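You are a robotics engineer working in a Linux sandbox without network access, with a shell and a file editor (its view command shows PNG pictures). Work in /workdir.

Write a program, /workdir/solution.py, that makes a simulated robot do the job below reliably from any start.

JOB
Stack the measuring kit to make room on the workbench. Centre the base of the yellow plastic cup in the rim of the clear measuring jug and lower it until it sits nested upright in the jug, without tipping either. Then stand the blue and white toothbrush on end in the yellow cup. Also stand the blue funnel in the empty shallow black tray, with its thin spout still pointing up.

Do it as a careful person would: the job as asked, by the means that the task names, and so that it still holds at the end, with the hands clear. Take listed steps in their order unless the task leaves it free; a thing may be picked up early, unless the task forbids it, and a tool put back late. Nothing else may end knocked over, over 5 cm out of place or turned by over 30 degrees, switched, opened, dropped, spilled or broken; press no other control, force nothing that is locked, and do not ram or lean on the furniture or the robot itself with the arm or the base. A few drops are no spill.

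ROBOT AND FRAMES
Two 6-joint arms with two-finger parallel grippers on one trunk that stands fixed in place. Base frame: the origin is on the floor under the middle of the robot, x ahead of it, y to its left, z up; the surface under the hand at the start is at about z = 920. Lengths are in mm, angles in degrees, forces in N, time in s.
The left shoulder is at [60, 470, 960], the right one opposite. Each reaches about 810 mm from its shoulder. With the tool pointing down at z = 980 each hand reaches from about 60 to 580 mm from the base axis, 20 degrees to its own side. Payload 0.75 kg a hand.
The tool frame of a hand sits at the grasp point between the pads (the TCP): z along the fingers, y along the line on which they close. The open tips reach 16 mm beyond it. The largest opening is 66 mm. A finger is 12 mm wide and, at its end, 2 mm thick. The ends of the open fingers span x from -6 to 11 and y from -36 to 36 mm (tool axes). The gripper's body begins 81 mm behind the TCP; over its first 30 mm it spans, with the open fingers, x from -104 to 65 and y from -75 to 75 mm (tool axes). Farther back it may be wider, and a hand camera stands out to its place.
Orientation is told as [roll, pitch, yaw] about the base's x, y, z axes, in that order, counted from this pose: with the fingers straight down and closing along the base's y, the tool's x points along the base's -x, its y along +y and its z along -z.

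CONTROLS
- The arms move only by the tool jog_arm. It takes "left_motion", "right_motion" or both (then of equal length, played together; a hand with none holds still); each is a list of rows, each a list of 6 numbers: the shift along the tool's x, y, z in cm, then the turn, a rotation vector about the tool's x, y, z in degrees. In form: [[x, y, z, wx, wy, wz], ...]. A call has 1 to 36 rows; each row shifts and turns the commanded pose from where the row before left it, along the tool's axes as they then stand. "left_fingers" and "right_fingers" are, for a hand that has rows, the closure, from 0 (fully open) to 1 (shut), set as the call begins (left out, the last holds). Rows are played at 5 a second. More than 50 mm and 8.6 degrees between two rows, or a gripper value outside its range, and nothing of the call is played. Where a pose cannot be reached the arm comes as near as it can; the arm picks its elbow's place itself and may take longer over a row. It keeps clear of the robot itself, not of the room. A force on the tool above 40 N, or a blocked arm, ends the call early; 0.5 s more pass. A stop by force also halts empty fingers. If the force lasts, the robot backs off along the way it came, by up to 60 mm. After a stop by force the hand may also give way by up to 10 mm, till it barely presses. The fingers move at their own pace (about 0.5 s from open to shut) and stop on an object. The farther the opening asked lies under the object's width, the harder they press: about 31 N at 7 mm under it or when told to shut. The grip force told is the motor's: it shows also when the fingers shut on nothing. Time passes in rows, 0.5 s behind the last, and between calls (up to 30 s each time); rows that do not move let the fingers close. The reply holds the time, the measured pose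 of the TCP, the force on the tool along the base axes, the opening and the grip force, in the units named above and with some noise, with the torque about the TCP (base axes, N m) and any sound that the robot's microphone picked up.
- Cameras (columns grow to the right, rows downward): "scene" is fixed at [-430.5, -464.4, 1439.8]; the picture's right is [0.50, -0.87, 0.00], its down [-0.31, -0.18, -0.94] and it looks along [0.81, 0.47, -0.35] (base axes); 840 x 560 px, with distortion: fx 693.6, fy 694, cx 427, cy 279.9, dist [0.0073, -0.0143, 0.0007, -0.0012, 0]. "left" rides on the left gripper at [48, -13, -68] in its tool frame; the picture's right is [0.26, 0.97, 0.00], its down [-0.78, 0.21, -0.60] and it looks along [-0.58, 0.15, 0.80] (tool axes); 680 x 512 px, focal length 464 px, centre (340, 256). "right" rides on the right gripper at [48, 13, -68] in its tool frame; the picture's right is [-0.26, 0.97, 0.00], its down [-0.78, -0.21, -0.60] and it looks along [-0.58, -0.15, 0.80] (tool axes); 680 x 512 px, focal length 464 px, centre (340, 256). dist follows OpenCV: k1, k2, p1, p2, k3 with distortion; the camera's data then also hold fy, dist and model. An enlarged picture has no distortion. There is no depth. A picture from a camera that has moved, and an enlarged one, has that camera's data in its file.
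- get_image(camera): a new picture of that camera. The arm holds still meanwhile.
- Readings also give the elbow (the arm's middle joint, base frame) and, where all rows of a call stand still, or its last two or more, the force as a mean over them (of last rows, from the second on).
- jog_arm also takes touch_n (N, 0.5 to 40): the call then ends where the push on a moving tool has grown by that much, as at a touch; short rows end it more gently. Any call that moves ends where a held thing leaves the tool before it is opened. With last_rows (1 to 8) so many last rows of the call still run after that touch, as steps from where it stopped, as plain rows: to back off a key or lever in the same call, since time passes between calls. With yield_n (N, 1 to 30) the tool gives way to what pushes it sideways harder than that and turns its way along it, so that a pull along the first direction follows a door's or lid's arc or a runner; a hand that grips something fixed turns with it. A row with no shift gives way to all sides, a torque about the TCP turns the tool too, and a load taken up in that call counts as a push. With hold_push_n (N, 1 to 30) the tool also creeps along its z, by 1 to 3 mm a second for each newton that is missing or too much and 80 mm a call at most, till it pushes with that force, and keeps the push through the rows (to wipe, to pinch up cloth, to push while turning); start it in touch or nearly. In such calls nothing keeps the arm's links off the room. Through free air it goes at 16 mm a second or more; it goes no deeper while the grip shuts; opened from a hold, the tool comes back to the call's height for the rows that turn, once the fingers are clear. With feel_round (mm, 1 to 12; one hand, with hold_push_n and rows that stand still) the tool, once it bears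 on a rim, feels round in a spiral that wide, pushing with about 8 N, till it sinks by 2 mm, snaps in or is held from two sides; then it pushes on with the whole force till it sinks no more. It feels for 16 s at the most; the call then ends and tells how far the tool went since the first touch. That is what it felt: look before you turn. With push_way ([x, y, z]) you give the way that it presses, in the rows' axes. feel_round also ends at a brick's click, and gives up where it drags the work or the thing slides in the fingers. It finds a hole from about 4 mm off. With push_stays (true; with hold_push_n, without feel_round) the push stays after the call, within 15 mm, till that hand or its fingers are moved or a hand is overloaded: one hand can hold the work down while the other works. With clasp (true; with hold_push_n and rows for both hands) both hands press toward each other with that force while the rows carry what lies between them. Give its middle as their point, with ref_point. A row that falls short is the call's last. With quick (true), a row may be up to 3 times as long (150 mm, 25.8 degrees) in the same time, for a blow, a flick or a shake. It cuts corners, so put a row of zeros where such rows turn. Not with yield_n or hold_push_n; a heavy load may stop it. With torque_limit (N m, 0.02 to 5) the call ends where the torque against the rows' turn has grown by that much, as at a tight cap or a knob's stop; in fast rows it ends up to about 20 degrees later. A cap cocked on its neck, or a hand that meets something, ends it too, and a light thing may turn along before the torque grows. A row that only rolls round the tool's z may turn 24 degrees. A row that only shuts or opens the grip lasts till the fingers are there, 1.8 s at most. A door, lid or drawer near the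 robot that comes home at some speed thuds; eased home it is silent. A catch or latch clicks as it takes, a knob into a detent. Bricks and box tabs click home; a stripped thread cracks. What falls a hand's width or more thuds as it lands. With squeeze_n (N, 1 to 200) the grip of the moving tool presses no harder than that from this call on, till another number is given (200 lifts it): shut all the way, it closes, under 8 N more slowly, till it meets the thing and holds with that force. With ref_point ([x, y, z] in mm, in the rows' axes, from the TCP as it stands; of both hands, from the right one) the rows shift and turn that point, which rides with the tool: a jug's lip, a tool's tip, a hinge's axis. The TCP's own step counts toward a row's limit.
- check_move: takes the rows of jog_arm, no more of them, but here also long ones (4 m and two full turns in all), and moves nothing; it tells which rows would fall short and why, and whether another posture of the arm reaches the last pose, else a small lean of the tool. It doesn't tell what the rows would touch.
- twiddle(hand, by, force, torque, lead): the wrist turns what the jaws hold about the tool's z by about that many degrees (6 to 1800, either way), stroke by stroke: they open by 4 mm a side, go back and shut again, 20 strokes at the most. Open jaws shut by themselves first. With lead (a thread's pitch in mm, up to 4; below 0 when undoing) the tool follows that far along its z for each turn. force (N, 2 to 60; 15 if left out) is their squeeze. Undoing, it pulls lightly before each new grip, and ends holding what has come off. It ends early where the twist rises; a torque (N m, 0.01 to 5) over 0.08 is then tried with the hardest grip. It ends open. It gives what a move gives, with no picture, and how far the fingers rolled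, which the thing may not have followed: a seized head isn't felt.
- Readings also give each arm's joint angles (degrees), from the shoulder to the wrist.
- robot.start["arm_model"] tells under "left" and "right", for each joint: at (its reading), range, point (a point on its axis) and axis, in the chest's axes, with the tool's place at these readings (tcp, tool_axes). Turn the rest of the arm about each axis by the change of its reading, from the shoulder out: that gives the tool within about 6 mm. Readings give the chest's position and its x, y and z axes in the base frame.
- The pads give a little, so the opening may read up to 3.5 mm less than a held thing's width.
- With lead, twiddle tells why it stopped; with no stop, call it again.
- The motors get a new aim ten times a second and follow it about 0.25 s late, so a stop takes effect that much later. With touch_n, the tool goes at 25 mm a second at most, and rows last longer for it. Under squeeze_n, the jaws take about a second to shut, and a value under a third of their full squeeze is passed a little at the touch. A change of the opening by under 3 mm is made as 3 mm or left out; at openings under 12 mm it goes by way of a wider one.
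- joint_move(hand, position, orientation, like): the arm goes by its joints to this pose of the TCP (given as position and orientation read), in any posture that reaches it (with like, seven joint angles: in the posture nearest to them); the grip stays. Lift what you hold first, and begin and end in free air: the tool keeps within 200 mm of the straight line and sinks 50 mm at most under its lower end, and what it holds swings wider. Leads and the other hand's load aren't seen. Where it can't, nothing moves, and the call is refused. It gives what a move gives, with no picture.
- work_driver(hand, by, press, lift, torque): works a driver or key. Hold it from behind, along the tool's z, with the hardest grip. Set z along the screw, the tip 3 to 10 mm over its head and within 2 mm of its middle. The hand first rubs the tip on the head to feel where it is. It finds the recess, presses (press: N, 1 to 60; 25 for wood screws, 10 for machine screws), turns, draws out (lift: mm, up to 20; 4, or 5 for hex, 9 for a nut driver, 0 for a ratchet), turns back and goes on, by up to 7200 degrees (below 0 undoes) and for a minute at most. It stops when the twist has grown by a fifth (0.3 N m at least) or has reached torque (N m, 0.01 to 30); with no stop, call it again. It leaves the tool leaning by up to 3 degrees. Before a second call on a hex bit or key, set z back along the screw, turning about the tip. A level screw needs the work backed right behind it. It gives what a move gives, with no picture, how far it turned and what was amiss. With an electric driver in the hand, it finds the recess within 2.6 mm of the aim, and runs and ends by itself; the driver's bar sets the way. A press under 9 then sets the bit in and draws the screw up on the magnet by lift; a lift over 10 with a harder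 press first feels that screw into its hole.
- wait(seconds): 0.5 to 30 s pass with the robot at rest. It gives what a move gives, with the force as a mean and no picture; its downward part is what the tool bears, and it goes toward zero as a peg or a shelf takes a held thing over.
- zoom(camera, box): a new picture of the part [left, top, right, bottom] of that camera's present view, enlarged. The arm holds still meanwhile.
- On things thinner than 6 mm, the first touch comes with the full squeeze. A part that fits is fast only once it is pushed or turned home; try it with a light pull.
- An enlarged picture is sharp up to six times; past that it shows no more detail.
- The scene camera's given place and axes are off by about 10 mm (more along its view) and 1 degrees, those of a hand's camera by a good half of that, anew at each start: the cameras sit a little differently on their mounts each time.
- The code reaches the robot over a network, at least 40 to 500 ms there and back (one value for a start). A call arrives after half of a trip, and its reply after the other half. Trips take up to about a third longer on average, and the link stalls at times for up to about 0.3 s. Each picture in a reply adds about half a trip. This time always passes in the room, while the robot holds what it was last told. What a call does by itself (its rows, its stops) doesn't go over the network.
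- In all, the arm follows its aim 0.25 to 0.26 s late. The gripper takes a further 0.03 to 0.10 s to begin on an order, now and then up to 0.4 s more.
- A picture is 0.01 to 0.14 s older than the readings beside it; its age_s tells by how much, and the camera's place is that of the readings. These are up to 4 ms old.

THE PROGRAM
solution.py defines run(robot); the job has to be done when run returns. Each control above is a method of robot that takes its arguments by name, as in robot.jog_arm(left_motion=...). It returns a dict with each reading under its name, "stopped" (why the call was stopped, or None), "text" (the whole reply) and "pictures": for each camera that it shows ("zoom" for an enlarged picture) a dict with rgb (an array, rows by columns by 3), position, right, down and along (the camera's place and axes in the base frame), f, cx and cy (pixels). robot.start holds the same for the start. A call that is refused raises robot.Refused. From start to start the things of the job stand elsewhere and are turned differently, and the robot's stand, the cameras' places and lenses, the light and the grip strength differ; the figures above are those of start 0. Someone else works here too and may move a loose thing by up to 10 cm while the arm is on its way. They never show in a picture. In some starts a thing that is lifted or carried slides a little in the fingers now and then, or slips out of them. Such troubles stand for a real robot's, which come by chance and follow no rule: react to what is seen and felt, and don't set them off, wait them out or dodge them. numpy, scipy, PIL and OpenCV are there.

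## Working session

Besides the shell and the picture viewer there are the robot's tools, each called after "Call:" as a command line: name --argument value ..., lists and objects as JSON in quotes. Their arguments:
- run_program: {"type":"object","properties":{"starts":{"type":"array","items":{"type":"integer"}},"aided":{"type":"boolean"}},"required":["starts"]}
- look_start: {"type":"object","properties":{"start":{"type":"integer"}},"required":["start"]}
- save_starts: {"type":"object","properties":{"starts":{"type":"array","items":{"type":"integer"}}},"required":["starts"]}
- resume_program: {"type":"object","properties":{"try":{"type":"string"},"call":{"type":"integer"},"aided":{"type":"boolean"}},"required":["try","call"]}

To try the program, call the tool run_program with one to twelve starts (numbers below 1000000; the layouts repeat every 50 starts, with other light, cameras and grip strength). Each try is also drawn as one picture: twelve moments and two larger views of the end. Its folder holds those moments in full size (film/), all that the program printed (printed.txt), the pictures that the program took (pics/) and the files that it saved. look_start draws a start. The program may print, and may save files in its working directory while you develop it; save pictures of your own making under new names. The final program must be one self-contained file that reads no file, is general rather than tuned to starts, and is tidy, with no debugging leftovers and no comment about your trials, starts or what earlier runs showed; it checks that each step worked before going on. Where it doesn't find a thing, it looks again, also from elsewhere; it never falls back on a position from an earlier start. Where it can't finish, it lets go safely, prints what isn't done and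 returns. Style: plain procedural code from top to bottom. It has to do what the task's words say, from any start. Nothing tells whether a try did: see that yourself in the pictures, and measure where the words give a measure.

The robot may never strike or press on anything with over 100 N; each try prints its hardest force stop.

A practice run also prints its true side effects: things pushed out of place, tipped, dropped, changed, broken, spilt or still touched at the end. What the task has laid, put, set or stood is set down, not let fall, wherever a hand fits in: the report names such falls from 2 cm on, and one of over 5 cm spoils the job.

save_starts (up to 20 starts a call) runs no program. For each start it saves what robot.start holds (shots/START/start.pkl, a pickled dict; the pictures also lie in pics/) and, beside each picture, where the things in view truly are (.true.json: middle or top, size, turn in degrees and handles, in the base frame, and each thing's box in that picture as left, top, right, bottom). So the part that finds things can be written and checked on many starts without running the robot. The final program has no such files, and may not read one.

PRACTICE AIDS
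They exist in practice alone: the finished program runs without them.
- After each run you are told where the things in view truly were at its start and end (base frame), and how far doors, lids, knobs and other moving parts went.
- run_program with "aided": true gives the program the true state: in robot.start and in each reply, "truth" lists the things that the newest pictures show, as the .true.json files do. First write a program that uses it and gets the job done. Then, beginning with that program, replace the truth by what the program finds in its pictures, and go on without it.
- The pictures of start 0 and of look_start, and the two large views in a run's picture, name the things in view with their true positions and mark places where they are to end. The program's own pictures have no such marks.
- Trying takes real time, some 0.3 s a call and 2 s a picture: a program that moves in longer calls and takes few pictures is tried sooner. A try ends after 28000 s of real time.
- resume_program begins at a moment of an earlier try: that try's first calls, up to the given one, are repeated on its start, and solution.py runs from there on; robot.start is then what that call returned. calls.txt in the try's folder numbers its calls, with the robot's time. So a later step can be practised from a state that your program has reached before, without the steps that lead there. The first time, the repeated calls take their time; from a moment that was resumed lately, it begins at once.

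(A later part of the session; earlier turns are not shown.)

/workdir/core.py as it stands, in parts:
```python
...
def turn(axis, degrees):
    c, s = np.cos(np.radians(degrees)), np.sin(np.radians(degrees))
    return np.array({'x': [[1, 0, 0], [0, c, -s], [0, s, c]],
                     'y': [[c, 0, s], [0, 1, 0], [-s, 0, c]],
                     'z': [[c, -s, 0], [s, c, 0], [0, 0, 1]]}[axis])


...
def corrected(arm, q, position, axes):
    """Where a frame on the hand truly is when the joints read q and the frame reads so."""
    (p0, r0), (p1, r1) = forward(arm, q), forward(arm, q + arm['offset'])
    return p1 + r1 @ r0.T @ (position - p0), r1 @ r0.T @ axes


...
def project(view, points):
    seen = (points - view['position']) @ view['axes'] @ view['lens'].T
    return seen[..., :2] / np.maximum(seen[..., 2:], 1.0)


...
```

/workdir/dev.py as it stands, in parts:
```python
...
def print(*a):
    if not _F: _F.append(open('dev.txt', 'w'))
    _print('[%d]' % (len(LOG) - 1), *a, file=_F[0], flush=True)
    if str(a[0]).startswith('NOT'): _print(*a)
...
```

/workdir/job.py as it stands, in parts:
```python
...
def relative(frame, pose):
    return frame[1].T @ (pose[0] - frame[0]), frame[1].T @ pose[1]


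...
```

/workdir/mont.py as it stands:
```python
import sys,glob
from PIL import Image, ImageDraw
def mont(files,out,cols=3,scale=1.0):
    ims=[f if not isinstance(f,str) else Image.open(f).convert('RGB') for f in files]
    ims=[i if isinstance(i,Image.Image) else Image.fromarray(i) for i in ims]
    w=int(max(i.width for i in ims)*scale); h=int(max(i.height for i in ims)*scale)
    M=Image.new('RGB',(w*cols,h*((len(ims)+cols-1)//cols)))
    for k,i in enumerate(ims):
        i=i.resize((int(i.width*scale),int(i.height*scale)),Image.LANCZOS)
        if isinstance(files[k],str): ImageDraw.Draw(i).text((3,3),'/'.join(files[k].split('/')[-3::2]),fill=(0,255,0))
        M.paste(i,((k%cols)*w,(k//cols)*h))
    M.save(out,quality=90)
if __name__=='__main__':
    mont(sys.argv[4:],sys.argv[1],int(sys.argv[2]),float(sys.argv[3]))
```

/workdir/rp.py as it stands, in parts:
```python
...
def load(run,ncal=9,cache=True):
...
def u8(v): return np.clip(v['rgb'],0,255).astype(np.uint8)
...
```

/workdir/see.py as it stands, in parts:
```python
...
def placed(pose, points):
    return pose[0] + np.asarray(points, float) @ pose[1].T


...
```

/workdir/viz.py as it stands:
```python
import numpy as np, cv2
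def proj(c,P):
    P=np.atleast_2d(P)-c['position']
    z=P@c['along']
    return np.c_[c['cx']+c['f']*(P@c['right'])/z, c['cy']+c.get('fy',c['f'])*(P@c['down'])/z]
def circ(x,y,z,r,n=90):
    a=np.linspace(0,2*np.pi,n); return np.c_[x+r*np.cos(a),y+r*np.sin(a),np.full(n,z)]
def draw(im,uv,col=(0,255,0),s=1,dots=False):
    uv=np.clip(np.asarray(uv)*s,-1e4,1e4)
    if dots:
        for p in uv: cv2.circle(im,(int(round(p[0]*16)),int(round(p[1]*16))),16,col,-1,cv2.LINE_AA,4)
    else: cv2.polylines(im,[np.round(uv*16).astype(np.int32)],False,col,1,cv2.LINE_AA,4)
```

```bash
cd /workdir && cat see.py && cat dev.py && cat mk.sh lg.py show.py rp.py && ls runs | tail -30
```

```text
# ---------------------------------------------------------------- the things

def lathe(*profile):
    return np.vstack([ring(radius, height) for radius, height in profile])


def rounded_box(length, width, corner, heights):
    arc = ring(corner, 0, 32) @ turn('z', 5).T
    return np.vstack([arc + np.sign(arc) * [length / 2 - corner, width / 2 - corner, 0] + [0, 0, z] for z in heights])


# Each thing is a list of convex parts (colour, points), along its z; the brush's origin is its middle.
CUP = [('yellow', lathe((27.5, 0), (29.3, 2), (37.5, 99), (37, 100)))]
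BRUSH = [('blue', lathe((7, -71), (7.5, -45), (7, -25), (5.3, -1))),
         ('white', lathe((2, -95), (5, -92), (6.3, -85), (7, -71))),
         ('white', lathe((5.2, -1), (3.7, 45)))]
FUNNEL = [('blue', lathe((57.5, 0), (57, 3), (8.5, 71))), ('blue', lathe((7.5, 90), (6, 124.5)))]
TRAY = [('grey', rounded_box(170, 160, 12, [18]))]
JUG_HEIGHT, FLOOR = 145.0, 4.0


def placed(pose, points):
    return pose[0] + np.asarray(points, float) @ pose[1].T


def colour(view, name):
    """How much each pixel has this colour, from 0 to 1; not a number where fingers may hide it."""
    if name not in view:
        red, yellow, bright = hues(view)
        amount = {'yellow': np.minimum((yellow - 1.5 * red - 0.14) / 0.28, (yellow - 0.45) / 0.2),
                  'blue': (0.25 - yellow - red) / 0.7,
                  'white': np.minimum((0.62 - np.abs(red + yellow)) / 0.48, (bright - 90) / 50),
                  'grey': np.minimum((0.62 - np.abs(red + yellow)) / 0.35, (190 - bright) / 30)}[name]
        amount = np.clip(amount, 0, 1)
        black = morph(morph((bright < 62) & (amount < 0.5), cv2.MORPH_OPEN, 5), cv2.MORPH_DILATE, 5)
        view[name] = np.where(view['arm']['fingers'] if view['gap'] > 60 else black, np.nan, amount)
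    return view[name]


def sample(image, pixels):
    return map_coordinates(image, [pixels[..., 1], pixels[..., 0]], order=1, cval=np.nan)


def outline_marks(view, name, points, pose, reach):
    """Spots on a part's outline, their outward normals, and the colour edges found near them."""
    pixels = project(view, placed(pose, points))
    hull = cv2.convexHull(pixels.astype(np.float32), returnPoints=False)[:, 0]
    corners = np.r_[hull, hull[:1]]
    lengths = np.r_[0, np.cumsum(np.linalg.norm(np.diff(pixels[corners], axis=0), axis=1))]
    at = np.interp(np.linspace(0, lengths[-1], int(np.clip(lengths[-1] / 6, 12, 200)), endpoint=False),
                   lengths, np.arange(len(corners)))
    k, part = at.astype(int), (at % 1)[:, None]
    spots = points[corners[k]] * (1 - part) + points[corners[k + 1]] * part
    normals = unit(pixels[corners[k + 1]] - pixels[corners[k]] + 1e-9)[:, ::-1] * [1, -1]
    start, offsets = project(view, placed(pose, spots)), np.arange(-reach, reach + 0.1, 0.5)
    lines = start[:, None] + offsets[:, None] * normals[:, None]
    drop = sum(sample(colour(view, name), lines - d * normals[:, None]) * np.sign(d) for d in (-3, -1, 1, 3)) / 2
    best = np.argmax(np.nan_to_num(drop) - 0.2 * np.abs(offsets) / reach, axis=1)
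    found = drop[np.arange(len(best)), best] > 0.35
    shown = np.isfinite(drop[:, len(offsets) // 2])
    return view, spots[found], normals[found], lines[np.arange(len(best)), best][found], shown.sum()


def fit(thing, pose, views, spread, frame=None, reaches=(30, 12, 4)):
    """Fit a thing's outline to views. spread: how far it may shift along and turn about the axes of frame.

    Returns the pose, the number of outline spots that agree, and their share of those in sight."""
    pivot, axes = frame or (pose[0], np.eye(3))

    def moved(x):
        swing = rotation(axes @ (x[3:] * spread[3:]))
        return pivot + axes @ (x[:3] * spread[:3]) + swing @ (pose[0] - pivot), swing @ pose[1]

    def errors(x, marks, scale):
        now = moved(x)
        apart = [np.sum((project(view, placed(now, spots)) - edges) * normals, axis=1)
                 for view, spots, normals, edges, _ in marks]
        return np.r_[x, softened(np.concatenate([[]] + apart) / scale)]

    x = np.zeros(6)
    for reach in reaches:
        marks = [outline_marks(view, name, points, moved(x), reach) for view in views for name, points in thing
                 if np.min((placed(moved(x), points) - view['position']) @ view['axes'][:, 2]) > 15]
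        x = least_squares(errors, x, args=(marks, 1 + reach / 5), max_nfev=15).x
    agree = np.sum(np.abs(errors(x, marks, 2.5)[6:]) < 1)
    return moved(x), agree, agree / max(sum(mark[4] for mark in marks), 1)


def around(xy, reach):
    return np.array([xy[:2] - reach, xy[:2] + reach])


def evidence(views, name, height, step, area):
    """A plan of the level at this height: positive where the views show the colour, else negative."""
    return sum(plan(view, np.nan_to_num(2 * colour(view, name) - 1), BENCH + height, step, area) for view in views)


def stencil(reach, step, yaw=0):
    """How far each cell in a square of the plan lies from its middle, along and across the heading yaw."""
    cells = np.arange(-(reach // step), reach // step + 1) * step
    return np.tensordot(turn('z', -yaw)[:2, :2], np.meshgrid(cells, cells, indexing='ij'), 1)


def matched(image, kernel):
    return cv2.filter2D(image.astype(np.float32), -1, (kernel / np.abs(kernel).sum()).astype(np.float32),
                        borderType=cv2.BORDER_CONSTANT)


def best_place(scores, step, area):
    """Which of these plans holds the best score, where, and that score."""
    k, i, j = np.unravel_index(np.argmax(scores), np.shape(scores))
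    return k, area[0] + np.array([i, j]) * step, scores[k][i, j]


def find_round(thing, discs, views, area, floor=0.0):
    """The pose of an upright round thing, given discs (radius, height) that lie inside it."""
    distance, patch = np.hypot(*stencil(60, 3)), np.ones((15, 15), np.uint8)
    score = sum(matched(cv2.morphologyEx(evidence(views, thing[0][0], height, 3, area), cv2.MORPH_CLOSE, patch),
                        distance < radius) for radius, height in discs)
    start = on_bench(best_place([score], 3, area)[1], floor), np.eye(3)
    pose, agree, share = fit(thing, start, views, [30, 30, 0, 0, 0, 0], reaches=(45, 20, 8, 4))
    return pose if agree > 25 and share > 0.45 else None


def find_cup(views, area, floor=0.0):
    return find_round(CUP, [(27, 5), (31, 50), (35, 97)], views, area, floor)


def find_nested_cup(views, area):
    return find_cup(views, area, FLOOR)


def find_funnel(views, area):
    """The funnel's pose, with its x towards the tab on its rim."""
    pose = find_round(FUNNEL, [(55, 2), (28, 40)], views, area)
    if pose is None:
        return None
    blue = sum(np.nan_to_num(2 * sample(colour(view, 'blue'), project(view, placed(pose, ring(radius, 2, 120)))) - 1)
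               for view in views for radius in (63, 67, 71))
    return pose[0], turn('z', 3 * np.argmax(sum(np.roll(blue, k) for k in range(-2, 3))))


def find_tray(views, area):
    grey, yaws, scores = evidence(views, 'grey', 10, 4, area), range(0, 180, 6), []
    for yaw in yaws:
        along, across = np.abs(stencil(140, 4, yaw))
        outside = np.maximum(along - 85, across - 80)
        scores.append(np.minimum(matched(grey, np.abs(outside + 21) < 19), -matched(grey, np.abs(outside - 10) < 8)))
    k, xy, _ = best_place(scores, 4, area)
    fits = [fit(TRAY, (on_bench(xy), turn('z', yaws[k] + quarter)), views, [20, 20, 0, 0, 0, 10], reaches=(16, 8, 4))
            for quarter in (0, 90)]
    pose, agree, share = max(fits, key=lambda found: found[1])
    return pose if agree > 50 and share > 0.5 else None


def find_brush(views, area):
    """The lying toothbrush's pose, with its z towards the head."""
    blue, white = (np.maximum(evidence(views, name, 8, 2.5, area), -0.3) for name in ('blue', 'white'))
    yaws, scores = range(0, 360, 6), []
    for yaw in yaws:
        along, across = stencil(100, 2.5, yaw)
        line = ((np.abs(across) < 5) * 2.0 - (np.abs(np.abs(across) - 17) < 5)) * (np.abs(along) < 93)
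        on_grip = np.abs(along + 35) < 35
        grip, rest = matched(blue, line * on_grip), matched(white, line * ~on_grip)
        scores.append(grip + rest + np.minimum(grip, 2 * rest))
    k, xy, _ = best_place(scores, 2.5, area)
    start = on_bench(xy, 5), turn('z', yaws[k]) @ turn('y', 90)
    pose, agree, share = fit(BRUSH, start, views, [10, 10, 0, 0, 0, 6], reaches=(12, 6, 3))
    return pose if agree > 25 and share > 0.5 else None


def shades(view):
    """The picture's log brightness; not a number where fingers may hide it."""
    return cv2.GaussianBlur(np.log(view['rgb'].mean(axis=2) + 15), (0, 0), 0.8) + 0 * colour(view, 'blue')


def circle_score(views, radius, width, height, step, area):
    """A plan of how well the edges in the views follow a level circle centred there."""
    edges = 0
    for view in views:
        grey = plan(view, shades(view), BENCH + height, step, area)
        grey[grey < 2.7] = np.nan
        slope = np.nan_to_num(cv2.Sobel(grey, -1, 0, 1) + 1j * cv2.Sobel(grey, -1, 1, 0)) / (8 * step)
        edges = edges + slope ** 2 / (np.abs(slope) ** 2 + 0.008 ** 2)
    x, y = stencil(radius + 3 * width, step)
    kernel = np.exp(-0.5 * ((np.hypot(x, y) - radius) / width) ** 2 + 2j * np.arctan2(y, x))
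    return matched(edges.real, kernel.real) + matched(edges.imag, kernel.imag)


def find_jug(views, area):
    """The clear jug's pose, from the circles of its rim and its floor."""
    rim, floor = circle_score(views, 58.5, 1.4, JUG_HEIGHT, 0.8, area), circle_score(views, 49, 1.6, 3, 0.8, area)
    score = np.sqrt(np.maximum(rim, 0) * np.maximum(floor, 0))
    _, xy, best = best_place([score], 0.8, area)
    cv2.circle(score, tuple(int(cell) for cell in (xy - area[0])[::-1] / 0.8), 22, 0, -1)
    return (on_bench(xy), np.eye(3)) if best > max(0.34, 1.25 * score.max()) else None


def jug_around(view, cup):
    """The pose of the jug if its rim is seen round this cup, which hides its floor."""
    area = around(cup[0], 90)
    score = circle_score([view], 58.5, 1.4, JUG_HEIGHT, 0.8, area)
    _, xy, best = best_place([score], 0.8, area)
    return (on_bench(xy), np.eye(3)) if best > 0.48 and np.linalg.norm(xy - cup[0][:2]) < 26 else None


def stands_in(view, cup):
    """Whether the view shows the toothbrush standing on the cup's floor, head up."""
    feet = placed(cup, np.vstack([ring(0, 8, 1), ring(7, 8, 6), ring(14, 8, 12), ring(21, 8, 18)]))
    ways = unit(placed(cup, np.vstack([ring(r, 104, int(1.5 * r)) for r in (16, 23, 29)]))[:, None] - feet)
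    shown = []
    for name, lengths in (('blue', np.arange(45, 90, 5)), ('white', np.arange(100, 160, 5))):
        spots = feet[:, None] + ways[:, :, None] * lengths[:, None]
        amounts = sample(colour(view, name), project(view, spots))
        shown.append(np.nansum(amounts, axis=2) / (np.isfinite(amounts).sum(axis=2) + 1))
    print('stands', np.max(np.minimum(*shown)))
    return np.max(np.minimum(*shown)) > 0.35


def map_heights(views):
    """A plan of the lowest level through which some view sees the bench or a pale thing on it."""
    heights = np.full(((WORKPLACE[1] - WORKPLACE[0]) / 5).astype(int), 300, np.float32)
    for view in views:
        low = morph((wood_mask(view) | (hues(view)[2] > 140)) & ~view['arm']['fingers'], cv2.MORPH_OPEN, 9)
        for level in range(0, 260, 20):
            clear = plan(view, low, BENCH + level, 5) > 0.99
            heights[clear] = np.minimum(heights[clear], level)
    heights[:np.argmax(np.mean(heights == 0, axis=1) > 0.7) + 10] = 0
    return cv2.dilate(heights, np.ones((7, 7), np.uint8))


# ---- development wrapper
import pickle, time, traceback
_run = run
LOG = []
WATCHED = ('plastic cup', 'jug^', 'measuring jug', 'cleaning toothbrush', 'funnel', 'draining tray')
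_print = print
_F = []
def print(*a):
    if not _F: _F.append(open('dev.txt', 'w'))
    _print('[%d]' % (len(LOG) - 1), *a, file=_F[0], flush=True)
    if str(a[0]).startswith('NOT'): _print(*a)
class _Rec:
    def __init__(s, robot):
        s._r = robot; s.start = robot.start; s.Refused = robot.Refused; s.truth = {}; s._t(robot.start); LOG.append(('start', None, robot.start))
    def _t(s, r):
        for t in r.get('truth') or []:
            n = t['name'] + ('^' if 'top' in t else ''); o = s.truth.get(n); s.truth[n] = t
            if n in WATCHED and (o is None or o.get('centre') != t.get('centre') or o.get('top') != t.get('top') or o.get('tilt') != t.get('tilt')):
                if o is not None: print('      T', n, t.get('centre', t.get('top')), 'tilt', t.get('tilt'), 'yaw', t.get('yaw'))
    def __getattr__(s, n):
        def f(**k):
            r = getattr(s._r, n)(**k); LOG.append((n, k, r)); s._t(r); return r
        return f
def run(robot):
    np.set_printoptions(suppress=True, linewidth=200, precision=1)
    try: _run(_Rec(robot))
    except Exception: print(traceback.format_exc()); raise
    finally:
        for n, k, r in LOG[1:]:
            for p in r.get('pictures', {}).values(): p['rgb'] = cv2.imencode('.png', p['rgb'])[1]
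        pickle.dump(LOG, open('log.pkl', 'wb'))
cat core.py see.py job.py dev.py > solution.py
import sys,re
run=sys.argv[1]; lo,hi=(int(sys.argv[2]),int(sys.argv[3])) if len(sys.argv)>2 else (0,9999)
for l in open(f'runs/{run}/dev.txt'):
    m=re.match(r'\[(\d+)\]',l)
    if not m or lo<=int(m[1])<=hi: print(re.sub(r'(\d\.\d\d)\d+',r'\1',re.sub(r'\s+',' ',l.replace('cleaning tooth','').replace('plastic ','').replace('.0,',',').replace('.0]',']')))[:150])
from rp import *
def show(run,calls=None,out='v/a.jpg',cols=4,scale=.6,arms=None,V=None):
    if V is None: arms,V=load(run)
    vs=sorted(V['right'][9:]+V['left'][9:],key=lambda v:v['call'])
    ims=[]
    for v in vs:
        if calls is None or calls(v['call']):
            im=u8(v).copy(); cv2.putText(im,'%d %s'%(v['call'],v['arm']['hand']),(8,500),0,1,(0,255,0),2); ims.append(im)
    mont(ims,out,cols,scale); return len(ims)
if __name__=='__main__':
    rs=[tuple(map(int,a.split('-'))) for a in sys.argv[2:]]
    print(show(sys.argv[1],lambda c:any(r[0]<=c<=r[-1] for r in rs)))
"""offline: rebuild calibrated views from a run's log"""
import pickle,sys,os
exec(open('/workdir/core.py').read())
if os.path.exists('/workdir/see.py'): exec(open('/workdir/see.py').read())
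from viz import draw
from mont import mont
np.set_printoptions(suppress=True,linewidth=200,precision=1)
def load(run,ncal=9,cache=True):
    L=pickle.load(open(f'/workdir/runs/{run}/log.pkl','rb'))
    class R: start=L[0][2]
    arms={h:new_arm(R,h) for h in ('right','left')}; V={'right':[],'left':[]}; T={}
    for k,(n,a,r) in enumerate(L):
        for t in r.get('truth') or []: T[t['name']+('^' if 'top' in t else '')]=t
        for h,arm in arms.items():
            if h+'_position' in r: take_readings(arm,r)
            if h in r.get('pictures',{}):
                p=r['pictures'][h]
                if p['rgb'].ndim<3: p['rgb']=cv2.imdecode(p['rgb'],1)
                v=look(arm,p); v['truth']=dict(T); v['call']=k; v['both']={g:(b['q'].copy(),b['read'],b['gap']) for g,b in arms.items()}; V[h].append(v)
    f=f'/workdir/runs/{run}/cal.pkl'; C=pickle.load(open(f,'rb')) if cache and os.path.exists(f) else {}
    for h,arm in arms.items():
        if len(V[h])>=ncal:
            arm['views']=V[h][:ncal]
            if h in C: find_fingers(arm); arm['offset'],arm['mount'],arm['left']=C[h]
            else: arm['left']=calibrate(arm); C[h]=(arm['offset'],arm['mount'],arm['left'])
            for v in V[h]: place_view(arm,v)
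    if len(C)==2:
        C['link']=link(arms['right'],arms['left'])
        for h,arm in arms.items():
            for v in V[h]: place_view(arm,v)
    arms['right']['link']=C.get('link')
    pickle.dump(C,open(f,'wb'))
    return arms,V
def u8(v): return np.clip(v['rgb'],0,255).astype(np.uint8)
def loop(P): return np.r_[P,P[:1]]

S8=[0,1,2,3,5,7,9,11,13,15,16,17]
def tru(v,n):
    t=v['truth'][n]; return np.array(t.get('centre',t.get('top'))),t.get('yaw')
008_start5
008_start7
008_start9
009_start1
010_start0
010_start2
010_start3
010_start4
010_start5
010_start6
011_start15
011_start16
011_start17
011_start2
011_start5
011_start6
011_start7
011_start9
012_start1
012_start10
012_start11
012_start12
012_start13
012_start14
012_start17
012_start18
012_start19
012_start3
012_start54
012_start8
```

```bash
cd /workdir && python lg.py 012_start17 | cut -c1-220 | head -150
```

```text
[16] cal 0.21 [ 0. -0.1 -0.1 2. 2.4 0.7] [ 1.8 -2.7 -12.3 -0.4 -0.2 -0.2] 
[32] cal 0.30 [ 0. -0.4 0.7 -3.8 2.1 -2.2] [-0.6 -6.3 -5.4 -0.1 0.3 -0.3] 
[38] post jug [ 4. -1.6 0. ] 
[41] close cup 97 1.0 [ 0. -0.3 1. ] 
[45] close cup 100 1.01 [ 0.7 0.3 -0.4] 
[48] T cup [430, -272, 970] tilt 0 yaw 71.0 
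[49] T cup [430, -272, 989] tilt 0 yaw 70.0 
[50] in hand 1 91 1.01 [ 28.9 -26.6 100. ] [-16.7 -4.8 -54.6] was [ 28.6 -29.4 100. ] [-15.6 -4.3 -55. ] gap 3.4 
[51] T cup [431, -271, 1144] tilt 1 yaw 66.0 
[52] T cup [389, -16, 1128] tilt 11 yaw 88.0 
[53] in hand 1 78 0.98 [ 28.1 -25.1 104.6] [-15.7 -5.9 -54.8] was [ 28.9 -26.6 100. ] [-16.7 -4.8 -54.6] gap 3.1 
[54] watch jug [-0.8 0. 0. ] 
[55] T cup [395, -11, 1029] tilt 1 yaw 74.0 
[56] in hand 1 93 0.97 [ 28.2 -25.1 103.2] [-15.4 -5.7 -54.9] was [ 28.1 -25.1 104.6] [-15.7 -5.9 -54.8] gap 3.1 
[57] T cup [402, -10, 989] tilt 7 yaw 76.0 
[58] T cup [401, -8, 988] tilt 7 yaw 76.0 
[59] T cup [397, -10, 978] tilt 11 yaw 76.0 
[59] down [-0.8 -0.5 2.6] 
[60] T cup [398, -11, 976] tilt 4 yaw 68.0 
[61] T cup [399, -11, 974] tilt 0 yaw 68.0 
[67] post nested cup [1.8 0.1 0. ] 
[72] close brush 89 0.85 [ 0.3 -0.4 0. ] 
[75] close brush 81 0.76 [ 1. -1.9 0. ] 
[77] brush down [ 0.3 -0.2 1.2] 24.99 
[78] brush up [ 0.1 -0.3 1.5] 
[79] T brush [309, -310, 929] tilt 0 yaw -57.0 
[80] T brush [308, -310, 942] tilt 6 yaw -57.0 
[81] T brush [309, -310, 1195] tilt 6 yaw -57.0 
[82] T brush [410, 0, 1185] tilt 88 yaw 66.0 
[83] T brush [410, 1, 1186] tilt 88 yaw 67.0 
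[83] watch nested cup [0.8 0.3 0. ] 
[83] in hand 2 39 0.51 [-40.4 1.6 40.8] [ 48.1 -1.1 -31.2] was [-38.2 0.2 34.1] [ 51.7 -0.3 -24.7] gap 7.8 
[84] T brush [405, 49, 1218] tilt 48 yaw -80.0 
[85] T brush [441, -3, 1194] tilt 68 yaw 163.0 
[86] T brush [402, 2, 1180] tilt 81 yaw 63.0 
[87] T brush [402, 2, 1179] tilt 81 yaw 63.0 
[87] watch nested cup [0.7 0.1 0. ] 
[87] in hand 1 41 0.54 [-43.4 4.9 39.9] [ 49.2 -3.9 -29.1] was [-40.4 1.6 40.8] [ 48.1 -1.1 -31.2] gap 7.6 
[88] T brush [457, 15, 1203] tilt 46 yaw -175.0 
[89] T brush [396, 39, 1186] tilt 70 yaw -58.0 
[90] T brush [410, 5, 1175] tilt 83 yaw 24.0 
[91] watch nested cup [0.7 0.6 0. ] 
[91] in hand 7 37 0.49 [-41. 6.5 42.9] [ 47.3 -4.9 -31.9] was [-43.4 4.9 39.9] [ 49.2 -3.9 -29.1] gap 7.6 
[92] T brush [401, 50, 1223] tilt 49 yaw -80.0 
[93] T brush [437, -4, 1208] tilt 68 yaw 166.0 
[94] T brush [397, 1, 1197] tilt 84 yaw 48.0 
[95] watch nested cup [0.5 0.8 0. ] 
[95] in hand 1 43 0.54 [-41.4 5.5 40.3] [ 48.2 -3.3 -30.9] was [-41. 6.5 42.9] [ 47.3 -4.9 -31.9] gap 7.6 
[96] T brush [401, 3, 1182] tilt 82 yaw 57.0 
[97] watch nested cup [0.6 0.7 0. ] 
[97] in hand 1 45 0.58 [-42.3 7.3 40.5] [ 48.4 -4.3 -30.3] was [-41.4 5.5 40.3] [ 48.2 -3.3 -30.9] gap 7.6 
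[97] putting the brush back 
[98] T brush [404, 7, 1193] tilt 85 yaw 59.0 
[99] T brush [449, -191, 1234] tilt 25 yaw -148.0 
[100] T brush [306, -310, 1247] tilt 20 yaw -59.0 
[101] T brush [306, -311, 953] tilt 9 yaw -57.0 
[102] T brush [307, -311, 928] tilt 5 yaw -56.0 
[103] T brush [307, -311, 928] tilt 0 yaw -56.0 
[107] stands 0.0 
[107] stands 0.0 
[109] post nested cup [ 2.6 -0.7 0. ] 
[114] close brush 86 0.81 [-0.4 0.3 0. ] 
[116] close brush 82 0.77 [ 1.5 -2. 0. ] 
[121] brush down [ 0.3 -0.6 0.9] 25.00 
[122] brush up [ 0.3 -0.6 1.1] 
[123] T brush [307, -312, 929] tilt 0 yaw -56.0 
[124] T brush [307, -311, 946] tilt 0 yaw -56.0 
[125] T brush [310, -313, 1198] tilt 6 yaw -57.0 
[126] T brush [409, 4, 1191] tilt 89 yaw 54.0 
[127] watch nested cup [0.6 0.3 0. ] 
[127] in hand 1 38 0.52 [-36.8 1.4 39.5] [ 48.4 -1. -30.6] was [-38.8 0. 33.7] [ 51.9 -0.2 -24.4] gap 6.7 
[128] T brush [404, -3, 1183] tilt 82 yaw 37.0 
[129] watch nested cup [0.7 0.2 0. ] 
[129] in hand 1 36 0.52 [-36.8 3.6 39.3] [ 48.1 -2.7 -31.1] was [-36.8 1.4 39.5] [ 48.4 -1. -30.6] gap 6.7 
[130] T cup [398, -12, 974] tilt 0 yaw 68.0 
[130] T brush [413, -1, 1014] tilt 64 yaw 31.0 
[130] right arm stopped: stopped in row 8 (right hand): the held thing left the tool; the commanded pose is now the measured one 
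[135] stands 0.9 
[138] in tray None 1.38 
[144] post tray [0.1 6.4 0. ] 
[146] T funnel [365, 439, 982] tilt 0 yaw 12.0 
[147] T funnel [375, 412, 982] tilt 0 yaw 13.0 
[147] close funnel 11 0.08 [-1.5 9.4 -2.6] 
[147] the funnel is not where it was 
[155] in tray [-167.8 -7. 2.4] 0.80 
[159] post tray [0.9 6.6 0. ] 
[162] close funnel 114 0.82 [-0.9 1.1 1.9] 
[165] close funnel 87 0.69 [-1. 0.7 1.5] 
[167] T funnel [375, 412, 983] tilt 0 yaw 13.0 
[168] T funnel [375, 412, 1002] tilt 0 yaw 13.0 
[169] in hand 1 93 0.65 [ 15.6 1.1 119.4] [ -4.2 -0.7 -57.1] was [ 15.5 -0.7 121.5] [ -6. 0.2 -57. ] gap 14.7 
[170] T funnel [375, 412, 1026] tilt 0 yaw 13.0 
[171] T funnel [336, 245, 1021] tilt 2 yaw 33.0 
[172] T funnel [337, 245, 1021] tilt 2 yaw 33.0 
[172] watch tray [ 0.2 -0.5 0. ] 
[173] in hand 1 58 0.54 [ 14.4 0.6 118.8] [ -3.6 -0.5 -57.2] was [ 15.6 1.1 119.4] [ -4.2 -0.7 -57.1] gap 14.7 
[174] T funnel [336, 246, 1002] tilt 3 yaw 33.0 
[175] T funnel [339, 245, 986] tilt 0 yaw 34.0 
[175] down [ 0.8 -0.1 4.1] 
[179] in tray [-4.1 -4. 4.1] 1.52 
[182] done: the cup nested in the jug 
[182] done: the toothbrush stood in the cup 
[182] done: the funnel stood in the tray 
```

```bash
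cd /workdir && for s in 14 13 11; do echo == $s; python lg.py 012_start$s 62 999 | cut -c1-170 | grep -v 'funnel\|tray' | head -70; done
```

```text
== 14
[62] in hand 1 85 1.02 [ 19.9 -25.9 101.4] [-10.3 -5. -56.1] was [ 20.1 -28.2 101.4] [-10. -4.4 -56.3] gap 3.2 
[63] T cup [539, -229, 1155] tilt 16 yaw -115.0 
[64] T cup [402, -75, 1133] tilt 9 yaw -96.0 
[65] in hand 1 82 1.04 [ 20. -26. 102.5] [-10.4 -5.1 -56.1] was [ 19.9 -25.9 101.4] [-10.3 -5. -56.1] gap 3.2 
[66] watch jug None 
[66] the jug is not where it was 
[67] T cup [481, -199, 1138] tilt 9 yaw -96.0 
[68] peek [-0.8 -0.8 0. ] 
[69] T cup [402, -77, 1133] tilt 9 yaw -96.0 
[70] in hand 1 82 1.02 [ 20.2 -26. 102.5] [-10.6 -5.2 -56.1] was [ 20. -26. 102.5] [-10.4 -5.1 -56.1] gap 3.2 
[71] watch jug None 
[71] the jug is not where it was 
[72] T cup [407, -74, 1027] tilt 0 yaw -107.0 
[73] in hand 1 95 1.03 [ 19.8 -25.8 102.8] [-10.3 -5.2 -56.1] was [ 20.2 -26. 102.5] [-10.6 -5.2 -56.1] gap 3.2 
[74] T cup [412, -73, 991] tilt 6 yaw -107.0 
[75] T cup [412, -74, 989] tilt 6 yaw -107.0 
[76] T cup [412, -74, 978] tilt 9 yaw -107.0 
[76] down [ 1.4 -1.1 2.2] 
[77] T cup [410, -75, 977] tilt 7 yaw -112.0 
[78] T cup [401, -70, 974] tilt 0 yaw -112.0 
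[84] post nested cup [-1.1 2.2 0. ] 
[89] close brush 95 0.89 [-1. -0.2 0. ] 
[91] close brush 87 0.78 [-1.8 -0.2 0. ] 
[94] brush down [0.3 0. 0.6] 24.99 
[95] brush up [2.2 0.5 1.6] 
[96] T brush [329, -365, 929] tilt 0 yaw -163.0 
[97] T brush [330, -363, 952] tilt 1 yaw -163.0 
[98] T brush [328, -361, 1201] tilt 1 yaw -162.0 
[99] T brush [415, -107, 1189] tilt 77 yaw 125.0 
[100] T brush [409, -60, 1188] tilt 82 yaw 70.0 
[101] watch nested cup [0.2 0.5 0. ] 
[101] in hand 6 42 0.54 [-39.7 2. 35.7] [ 51.6 -1.5 -25. ] was [-35.7 0.1 33.5] [ 51.5 -0. -25.2] gap 7.4 
[102] T brush [405, -57, 1170] tilt 81 yaw 56.0 
[103] watch nested cup [0.3 0.6 0. ] 
[103] in hand 1 40 0.53 [-40.8 2.2 36. ] [ 51.6 -1.1 -24.9] was [-39.7 2. 35.7] [ 51.6 -1.5 -25. ] gap 7.4 
[104] T brush [409, -52, 1042] tilt 81 yaw 61.0 
[105] T brush [409, -49, 1022] tilt 81 yaw 61.0 
[105] down [ 1.1 -1. 0.6] 
[106] T brush [412, -47, 1022] tilt 79 yaw 58.0 
[112] stands 0.87 
[151] in hand 1 88 0.7 [ 16.7 0.7 118.7] [ -4.6 -0.5 -57.1] was [ 15.9 1.1 120.6] [ -6.1 -0.3 -57. ] gap 15.0 
[155] in hand 1 93 0.52 [ 14.9 1.4 120.7] [ -4.3 -0.5 -57.1] was [ 16.7 0.7 118.7] [ -4.6 -0.5 -57.1] gap 15.0 
[157] down [-0.9 -0.3 4.1] 
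[164] done: the cup nested in the jug 
[164] done: the toothbrush stood in the cup 
== 13
[62] T cup [432, -107, 986] tilt 7 yaw -59.0 
[63] T cup [430, -105, 978] tilt 11 yaw -59.0 
[63] down [ 0.1 -0.1 2.1] 
[64] T cup [428, -104, 977] tilt 7 yaw -65.0 
[65] T cup [418, -97, 974] tilt 0 yaw -66.0 
[71] post nested cup [-1.9 2.5 0. ] 
[76] close brush 93 0.89 [ 0.8 -1.4 0. ] 
[78] close brush 84 0.8 [ 0.5 -0.9 0. ] 
[80] brush down [ 0.4 -0.8 -0.1] 24.99 
[81] brush up [-0.1 -0.8 -0. ] 
[82] T brush [370, -320, 929] tilt 0 yaw -54.0 
[83] T brush [368, -320, 948] tilt 0 yaw -54.0 
[84] T brush [366, -320, 1196] tilt 14 yaw -54.0 
[85] T brush [425, -94, 1197] tilt 83 yaw 32.0 
[86] T brush [425, -93, 1197] tilt 83 yaw 34.0 
[86] watch nested cup [0.2 0.2 0. ] 
[86] in hand 1 50 0.62 [-40.2 1.6 36.8] [ 52.1 -1.7 -23.9] was [-39.3 -0.3 32.6] [ 51.9 -0.3 -24.3] gap 8.2 
[87] T brush [425, -87, 1174] tilt 82 yaw 24.0 
[88] T brush [425, -87, 1173] tilt 82 yaw 24.0 
[88] watch nested cup [-0. 0.4 0. ] 
[88] in hand 1 43 0.56 [-40.5 3.3 37.4] [ 52.1 -3.1 -23.7] was [-40.2 1.6 36.8] [ 52.1 -1.7 -23.9] gap 8.2 
[89] T brush [431, -83, 1037] tilt 81 yaw 12.0 
[90] T brush [432, -84, 1022] tilt 81 yaw 13.0 
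[90] down [-1. -1.1 1. ] 
[91] T brush [422, -121, 1011] tilt 109 yaw -71.0 
[96] stands 0.53 
[115] in hand 1 97 0.73 [ 14.4 -0.2 120.1] [ -4.3 -0.2 -57.1] was [ 13.9 -0.5 121.2] [ -5.8 0.1 -57. ] gap 15.2 
[119] in hand 1 104 0.62 [ 14.4 0.2 118.3] [ -3.8 -0.2 -57.2] was [ 14.4 -0.2 120.1] [ -4.3 -0.2 -57.1] gap 15.2 
[125] down [-1.4 0.4 4. ] 
[132] done: the cup nested in the jug 
[132] done: the toothbrush stood in the cup 
== 11
[62] T cup [347, -95, 979] tilt 6 yaw 143.0 
[62] down [-0.1 -0.9 2.5] 
[63] T cup [345, -94, 975] tilt 3 yaw 141.0 
[64] T cup [342, -93, 974] tilt 0 yaw 142.0 
[70] post nested cup [-2. 3.6 0. ] 
[75] close brush 93 0.88 [ 0.9 -1.6 0. ] 
[77] close brush 97 0.8 [ 0.4 -1.1 0. ] 
[79] brush down [ 0.4 -0.6 0.9] 24.99 
[80] brush up [ 0.4 -0.5 0.9] 
[82] T brush [326, -345, 941] tilt 8 yaw -71.0 
[83] T brush [325, -345, 1192] tilt 8 yaw -71.0 
[84] T brush [353, -82, 1193] tilt 90 yaw 154.0 
[85] watch nested cup [-0.2 -0.1 0. ] 
[85] in hand 2 41 0.53 [-34.5 3. 40.8] [ 48.8 -2.4 -30. ] was [-39. 0.6 33.1] [ 52.1 -0.5 -23.9] gap 7.4 
[86] T brush [347, -85, 1175] tilt 83 yaw 31.0 
[87] watch nested cup [-0.3 0.3 0. ] 
[87] in hand 1 39 0.52 [-37.6 4.9 38.3] [ 45.8 -4.2 -34.1] was [-34.5 3. 40.8] [ 48.8 -2.4 -30. ] gap 7.4 
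[88] T brush [349, -80, 1179] tilt 79 yaw 22.0 
[89] watch nested cup [-0.4 0.2 0. ] 
[89] in hand 7 32 0.42 [-42.8 5.5 38.5] [ 41.8 -4.8 -38.9] was [-37.6 4.9 38.3] [ 45.8 -4.2 -34.1] gap 7.4 
[90] T brush [352, -79, 1183] tilt 73 yaw 24.0 
[91] watch nested cup [-0.3 0.1 0. ] 
[91] in hand 7 29 0.39 [-47.8 7.2 38.2] [ 39.2 -6.4 -41.3] was [-42.8 5.5 38.5] [ 41.8 -4.8 -38.9] gap 7.4 
[92] T cup [342, -92, 974] tilt 1 yaw 142.0 
[92] T brush [366, -69, 1045] tilt 68 yaw 19.0 
[93] T cup [345, -89, 977] tilt 5 yaw 142.0 
[93] T jug^ [343, -91, 925] tilt None yaw 43.0 
[93] T brush [366, -68, 1026] tilt 67 yaw 20.0 
[93] T measuring jug [354, -81, 993] tilt 1 yaw 43.0 
[93] down [ 1.1 0. -0.1] 
[94] T cup [341, -95, 974] tilt 0 yaw 143.0 
[94] T jug^ [343, -91, 924] tilt None yaw 43.0 
[94] T brush [359, -79, 1020] tilt 76 yaw 12.0 
[94] T measuring jug [354, -81, 992] tilt 0 yaw 43.0 
[95] T brush [359, -106, 1013] tilt 86 yaw -28.0 
[96] T brush [358, -107, 1013] tilt 86 yaw -30.0 
[99] stands 0.80 
[128] in hand 1 95 0.75 [ 14.9 -1.3 120.1] [ -4.5 0.4 -57.1] was [ 14.3 0.8 121. ] [ -6. 0.1 -57. ] gap 15.0 
[133] in hand 1 79 0.62 [ 13.3 -0.8 122.3] [ -4.3 0.3 -57.1] was [ 14.9 -1.3 120.1] [ -4.5 0.4 -57.1] gap 15.0 
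[135] down [-0. 0.4 3.5] 
[142] done: the cup nested in the jug 
[142] done: the toothbrush stood in the cup 
```

```bash
cd /workdir && grep -h "stopped\|putting\|do not hold\|looking round\|not where" runs/01[012]_start*/dev.txt | sed 's/^\[[0-9]*\] //' | cut -c1-110 | sort | uniq -c | sort -rn | head -20; grep -l "left the tool" runs/*/dev.txt; ls runs/012_start17; cat runs/012_start17/printed.txt | head -20
```

```text
      4 the jug is not where it was
      3 the funnel is not where it was
      3 the cup is not where it was
      2 the brush is not where it was
      2 looking round for the nested cup
      2 looking round for the brush
      1 right arm stopped: stopped in row 8 (right hand): the held thing left the tool; the commanded pose is now the 
      1 right arm stopped: stopped in row 5 (right hand): the held thing left the tool; the commanded pose is now the 
      1 right arm stopped: stopped in row 19 (right hand): the held thing left the tool; the commanded pose is now the
      1 putting the brush back
      1 looking round for the tray
runs/011_start17/dev.txt
runs/012_start17/dev.txt
runs/012_start18/dev.txt
calls.txt
dev.txt
film
film.png
log.pkl
pics
printed.txt
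solution.py
```

```bash
cd /workdir && python show.py 012_start11 85-91 && grep -n "in_hand\|look(" job_v1.py | head -30; python lg.py 012_start18 | grep -B12 -A25 "left the tool" | cut -c1-170
```

```text
4
187:    return look(arm)
218:    seen = FINDERS[name][0]([look(arm)], around(scene[name][0], 200))
225:    view = look(arm)
236:def in_hand(arm, thing, held, views):
267:        seen, agree, share = fit(thing, scene[name], [look(arm)], [5, 5, 0, 0, 0, spread])
289:    return in_hand(arm, CUP, held, [look(arm)])
299:        seen = find_jug([look(arm)], around(scene['jug'][0], 200))
316:        held = in_hand(arm, CUP, held, [look(arm)])
325:    held = in_hand(arm, CUP, held, [look(arm)])
331:        look(observer)
339:    view = look(arm)
388:        before, held = held, in_hand(arm, BRUSH, held, [view])
397:        look(observer)
412:        if held and locate(arm, scene, 'cup') and stands_in([look(arm)], scene['cup']):
429:    return in_hand(arm, FUNNEL, held, [look(arm)])
438:        held = in_hand(arm, FUNNEL, held, [view, look(arm)])
452:    view = look(arm)
485:        arm['views'] = [look(arm, robot.start['pictures'][arm['hand']])] + survey(arm)
[60] T cup [431, -73, 978] tilt 10 yaw 173.0 
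[60] down [-0.4 -0.8 2.5] 
[61] T cup [428, -73, 977] tilt 6 yaw 167.0 
[62] T cup [420, -68, 974] tilt 0 yaw 167.0 
[68] post nested cup [-1.3 1.7 0. ] 
[73] close brush 92 0.86 [-2.1 -0.4 0. ] 
[79] close brush 92 0.79 [-1.9 -0.7 0. ] 
[81] brush down [-0.4 -0.5 0.3] 24.99 
[82] brush up [-0.3 -0.3 0.6] 
[83] T brush [341, -396, 929] tilt 0 yaw -156.0 
[84] T brush [339, -397, 947] tilt 0 yaw -156.0 
[85] T brush [336, -402, 928] tilt 11 yaw -161.0 
[85] right arm stopped: stopped in row 5 (right hand): the held thing left the tool; the commanded pose is now the measured one 
[90] stands 0.0 
[90] stands 0.0 
[92] post nested cup [-1.8 1.4 0. ] 
[100] close brush 93 0.87 [-2. -1. 0.] 
[102] close brush 90 0.77 [-2.5 -0.7 0. ] 
[104] brush down [-0.8 -0.1 0.2] 25.00 
[105] brush up [-0.8 -0.2 0.2] 
[106] T brush [336, -403, 929] tilt 3 yaw -162.0 
[107] T brush [335, -405, 944] tilt 3 yaw -163.0 
[108] T brush [332, -403, 1203] tilt 2 yaw -162.0 
[109] T brush [432, -109, 1190] tilt 76 yaw -28.0 
[110] T brush [434, -62, 1186] tilt 81 yaw 40.0 
[111] watch nested cup [-0.5 -0.7 0. ] 
[111] in hand 2 38 0.51 [-41. 1.5 36. ] [ 52.1 -1.3 -23.8] was [-39.3 0.1 33. ] [ 51.8 -0.3 -24.5] gap 7.9 
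[112] T brush [430, -56, 1164] tilt 81 yaw 35.0 
[113] T brush [430, -57, 1164] tilt 81 yaw 35.0 
[113] watch nested cup [-0.3 -0.8 0. ] 
[113] in hand 7 35 0.5 [-41.6 2.7 36.1] [ 51.5 -2. -25. ] was [-41. 1.5 36. ] [ 52.1 -1.3 -23.8] gap 7.9 
[114] T brush [438, -58, 1039] tilt 80 yaw 24.0 
[115] T brush [438, -54, 1022] tilt 79 yaw 24.0 
[115] down [ 1.4 -0.5 1.9] 
[116] T brush [440, -54, 1022] tilt 79 yaw 19.0 
[121] stands 0.84 
[123] in tray None 1.62 
[127] post tray [1.2 6.4 0. ] 
```

View /workdir/v/a.jpg

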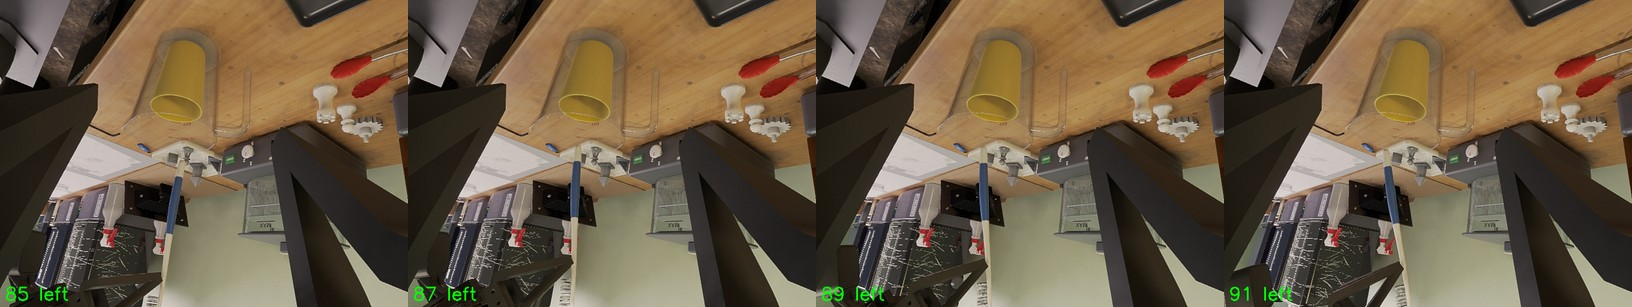

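```bash
cd /workdir && cat > ih.py <<'EOF'
from rp import *
exec(open('job.py').read())
import sys
run=sys.argv[1]
arms,V=load(run)
R=arms['right']
for v in V['left']:
    q,read,gap=v['both']['right']
    t=v['truth'].get('cleaning toothbrush')
    if 4<gap<12 and t and t['centre'][2]>1100:
        fr=corrected(R,q,*read)
        ax=turn('z',t['yaw'])@turn('y',90-t['tilt'])
        h=relative(fr,(np.array(t['centre'],float),ax))
        print(v['call'],'true held',h[0],h[1][:,2]*57.3,'q',q, t['tilt'],t['yaw'])
EOF
python ih.py 012_start11; python ih.py 012_start17; python ih.py 012_start13;  python -c "
import pickle
L=pickle.load(open('runs/012_start11/log.pkl','rb'))
print([t for t in L[87][2]['truth'] if 'brush' in t['name']])"
```

```text
85 true held [-37.    1.4  36.6] [ 48.1  -0.  -31.1] q [  62.4   -5.6   78.7  -26.8   54.3 -153.8] 90 155.0
87 true held [-37.7   2.2  37.1] [ 47.9  -0.8 -31.4] q [  61.4   -2.4   74.2  -21.7   61.8 -155.6] 83 31.0
89 true held [-37.4   2.   37.3] [ 47.7  -0.9 -31.8] q [  60.2    2.    65.8  -18.4   68.9 -156.2] 79 22.0
91 true held [-37.3   1.8  36.6] [ 47.4  -1.1 -32.1] q [  58.4    9.3   52.3  -14.5   80.6 -158.5] 73 24.0
83 true held [-35.8   4.6  41.3] [ 48.4   0.1 -30.7] q [  61.2   16.8   49.6  -22.6   59.1 -159.1] 88 67.0
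87 true held [-38.6   6.7  38.8] [ 48.4  -0.  -30.7] q [ 50.3  24.8  33.5  13.3  72.9 163.2] 81 63.0
91 true held [-35.4   6.7  41.2] [ 48.2  -2.  -30.9] q [  60.3   22.7   39.4  -18.6   67.6 -157.2] 83 24.0
95 true held [-36.6   8.   39.3] [ 48.   -1.6 -31.2] q [ 50.5  21.7  36.6  13.3  70.2 166.9] 84 48.0
97 true held [-37.1   8.6  39.8] [ 48.   -1.6 -31.3] q [ 50.4  24.1  34.4  13.2  72.3 166. ] 82 57.0
127 true held [-32.8   4.8  39.3] [ 48.1  -0.2 -31.1] q [  61.2   16.7   49.8  -22.1   58.3 -158.9] 89 64.0
129 true held [-31.6   5.   38.1] [ 48.4  -0.1 -30.7] q [  60.5   21.6   39.8  -18.6   69.4 -161.1] 82 37.0
86 true held [-46.5  -1.9  25.5] [ 51.6  -0.7 -24.9] q [  51.7    5.3   64.1  -21.1   60.6 -154.9] 83 34.0
88 true held [-47.2  -1.9  25.6] [ 51.6  -0.5 -24.9] q [  51.8    5.3   68.3  -21.5   57.5 -152.3] 82 24.0
[{'name': 'cleaning toothbrush', 'centre': [347.0, -85.0, 1175.0], 'size': [190.0, 15.0, 17.0], 'yaw': 31.0, 'tilt': 83, 'foot_top_z': [1080.0, 1271.0], 'handles': [[347.0, -85.0, 1137.0]]}]
```

```bash
cd /workdir && cat viz.py mont.py && cat > ih2.py <<'EOF'
from rp import *
exec(open('job.py').read())
import sys,re
run=sys.argv[1]
arms,V=load(run)
R=arms['right']
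txt=open(f'runs/{run}/dev.txt').read()
H={int(m[1]):(np.array(m[2].split(),float),np.array(m[3].split(),float)) for m in re.finditer(r'\[(\d+)\] in hand \d+ \d+ [\d.]+ \[(.*?)\] \[(.*?)\]',txt)}
ims=[]
for v in V['left']:
    q,read,gap=v['both']['right']
    t=v['truth'].get('cleaning toothbrush')
    if 4<gap<12 and t and t['centre'][2]>1100:
        fr=corrected(R,q,*read)
        ax=turn('z',t['yaw'])@turn('y',90-t['tilt'])
        im=u8(v).copy()
        c=np.array(t['centre'],float)
        p,a=H[v['call']]; p=placed(fr,p); a=fr[1]@a/57.3
        im=cv2.resize(im,None,fx=3,fy=3,interpolation=cv2.INTER_CUBIC)
        for cc,aa,col in ((c,ax[:,2],(0,255,0)),(p,a,(255,0,0))):
            P=project(v,cc+np.array([-95,-71,-1,45,95])[:,None]*aa)*3+1
            for x in P: cv2.circle(im,tuple(int(k) for k in x),4,col,-1)
        x0=int(P[2,0])
        ims.append(im[600:,max(x0-220,0):x0+220])
        print(v['call'],v['position'],v['axes'][:,2],'tool y',fr[1][:,1])
cv2.imwrite('v/a.jpg',np.hstack(ims)[...,::-1])
EOF
python ih2.py 012_start11
```

```text
import numpy as np, cv2
def proj(c,P):
    P=np.atleast_2d(P)-c['position']
    z=P@c['along']
    return np.c_[c['cx']+c['f']*(P@c['right'])/z, c['cy']+c.get('fy',c['f'])*(P@c['down'])/z]
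def circ(x,y,z,r,n=90):
    a=np.linspace(0,2*np.pi,n); return np.c_[x+r*np.cos(a),y+r*np.sin(a),np.full(n,z)]
def draw(im,uv,col=(0,255,0),s=1,dots=False):
    uv=np.clip(np.asarray(uv)*s,-1e4,1e4)
    if dots:
        for p in uv: cv2.circle(im,(int(round(p[0]*16)),int(round(p[1]*16))),16,col,-1,cv2.LINE_AA,4)
    else: cv2.polylines(im,[np.round(uv*16).astype(np.int32)],False,col,1,cv2.LINE_AA,4)
import sys,glob
from PIL import Image, ImageDraw
def mont(files,out,cols=3,scale=1.0):
    ims=[f if not isinstance(f,str) else Image.open(f).convert('RGB') for f in files]
    ims=[i if isinstance(i,Image.Image) else Image.fromarray(i) for i in ims]
    w=int(max(i.width for i in ims)*scale); h=int(max(i.height for i in ims)*scale)
    M=Image.new('RGB',(w*cols,h*((len(ims)+cols-1)//cols)))
    for k,i in enumerate(ims):
        i=i.resize((int(i.width*scale),int(i.height*scale)),Image.LANCZOS)
        if isinstance(files[k],str): ImageDraw.Draw(i).text((3,3),'/'.join(files[k].split('/')[-3::2]),fill=(0,255,0))
        M.paste(i,((k%cols)*w,(k//cols)*h))
    M.save(out,quality=90)
if __name__=='__main__':
    mont(sys.argv[4:],sys.argv[1],int(sys.argv[2]),float(sys.argv[3]))
85 [ 177.   214.7 1223.3] [ 0.5 -0.7 -0.4] tool y [ 0.6 -0.8 -0. ]
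87 [ 177.   214.8 1223.4] [ 0.5 -0.8 -0.4] tool y [ 0.6 -0.8 -0. ]
89 [ 176.9  214.8 1223.5] [ 0.5 -0.8 -0.4] tool y [ 0.6 -0.8 -0.1]
91 [ 176.8  214.9 1223.6] [ 0.5 -0.8 -0.4] tool y [ 0.6 -0.8 -0.1]
```

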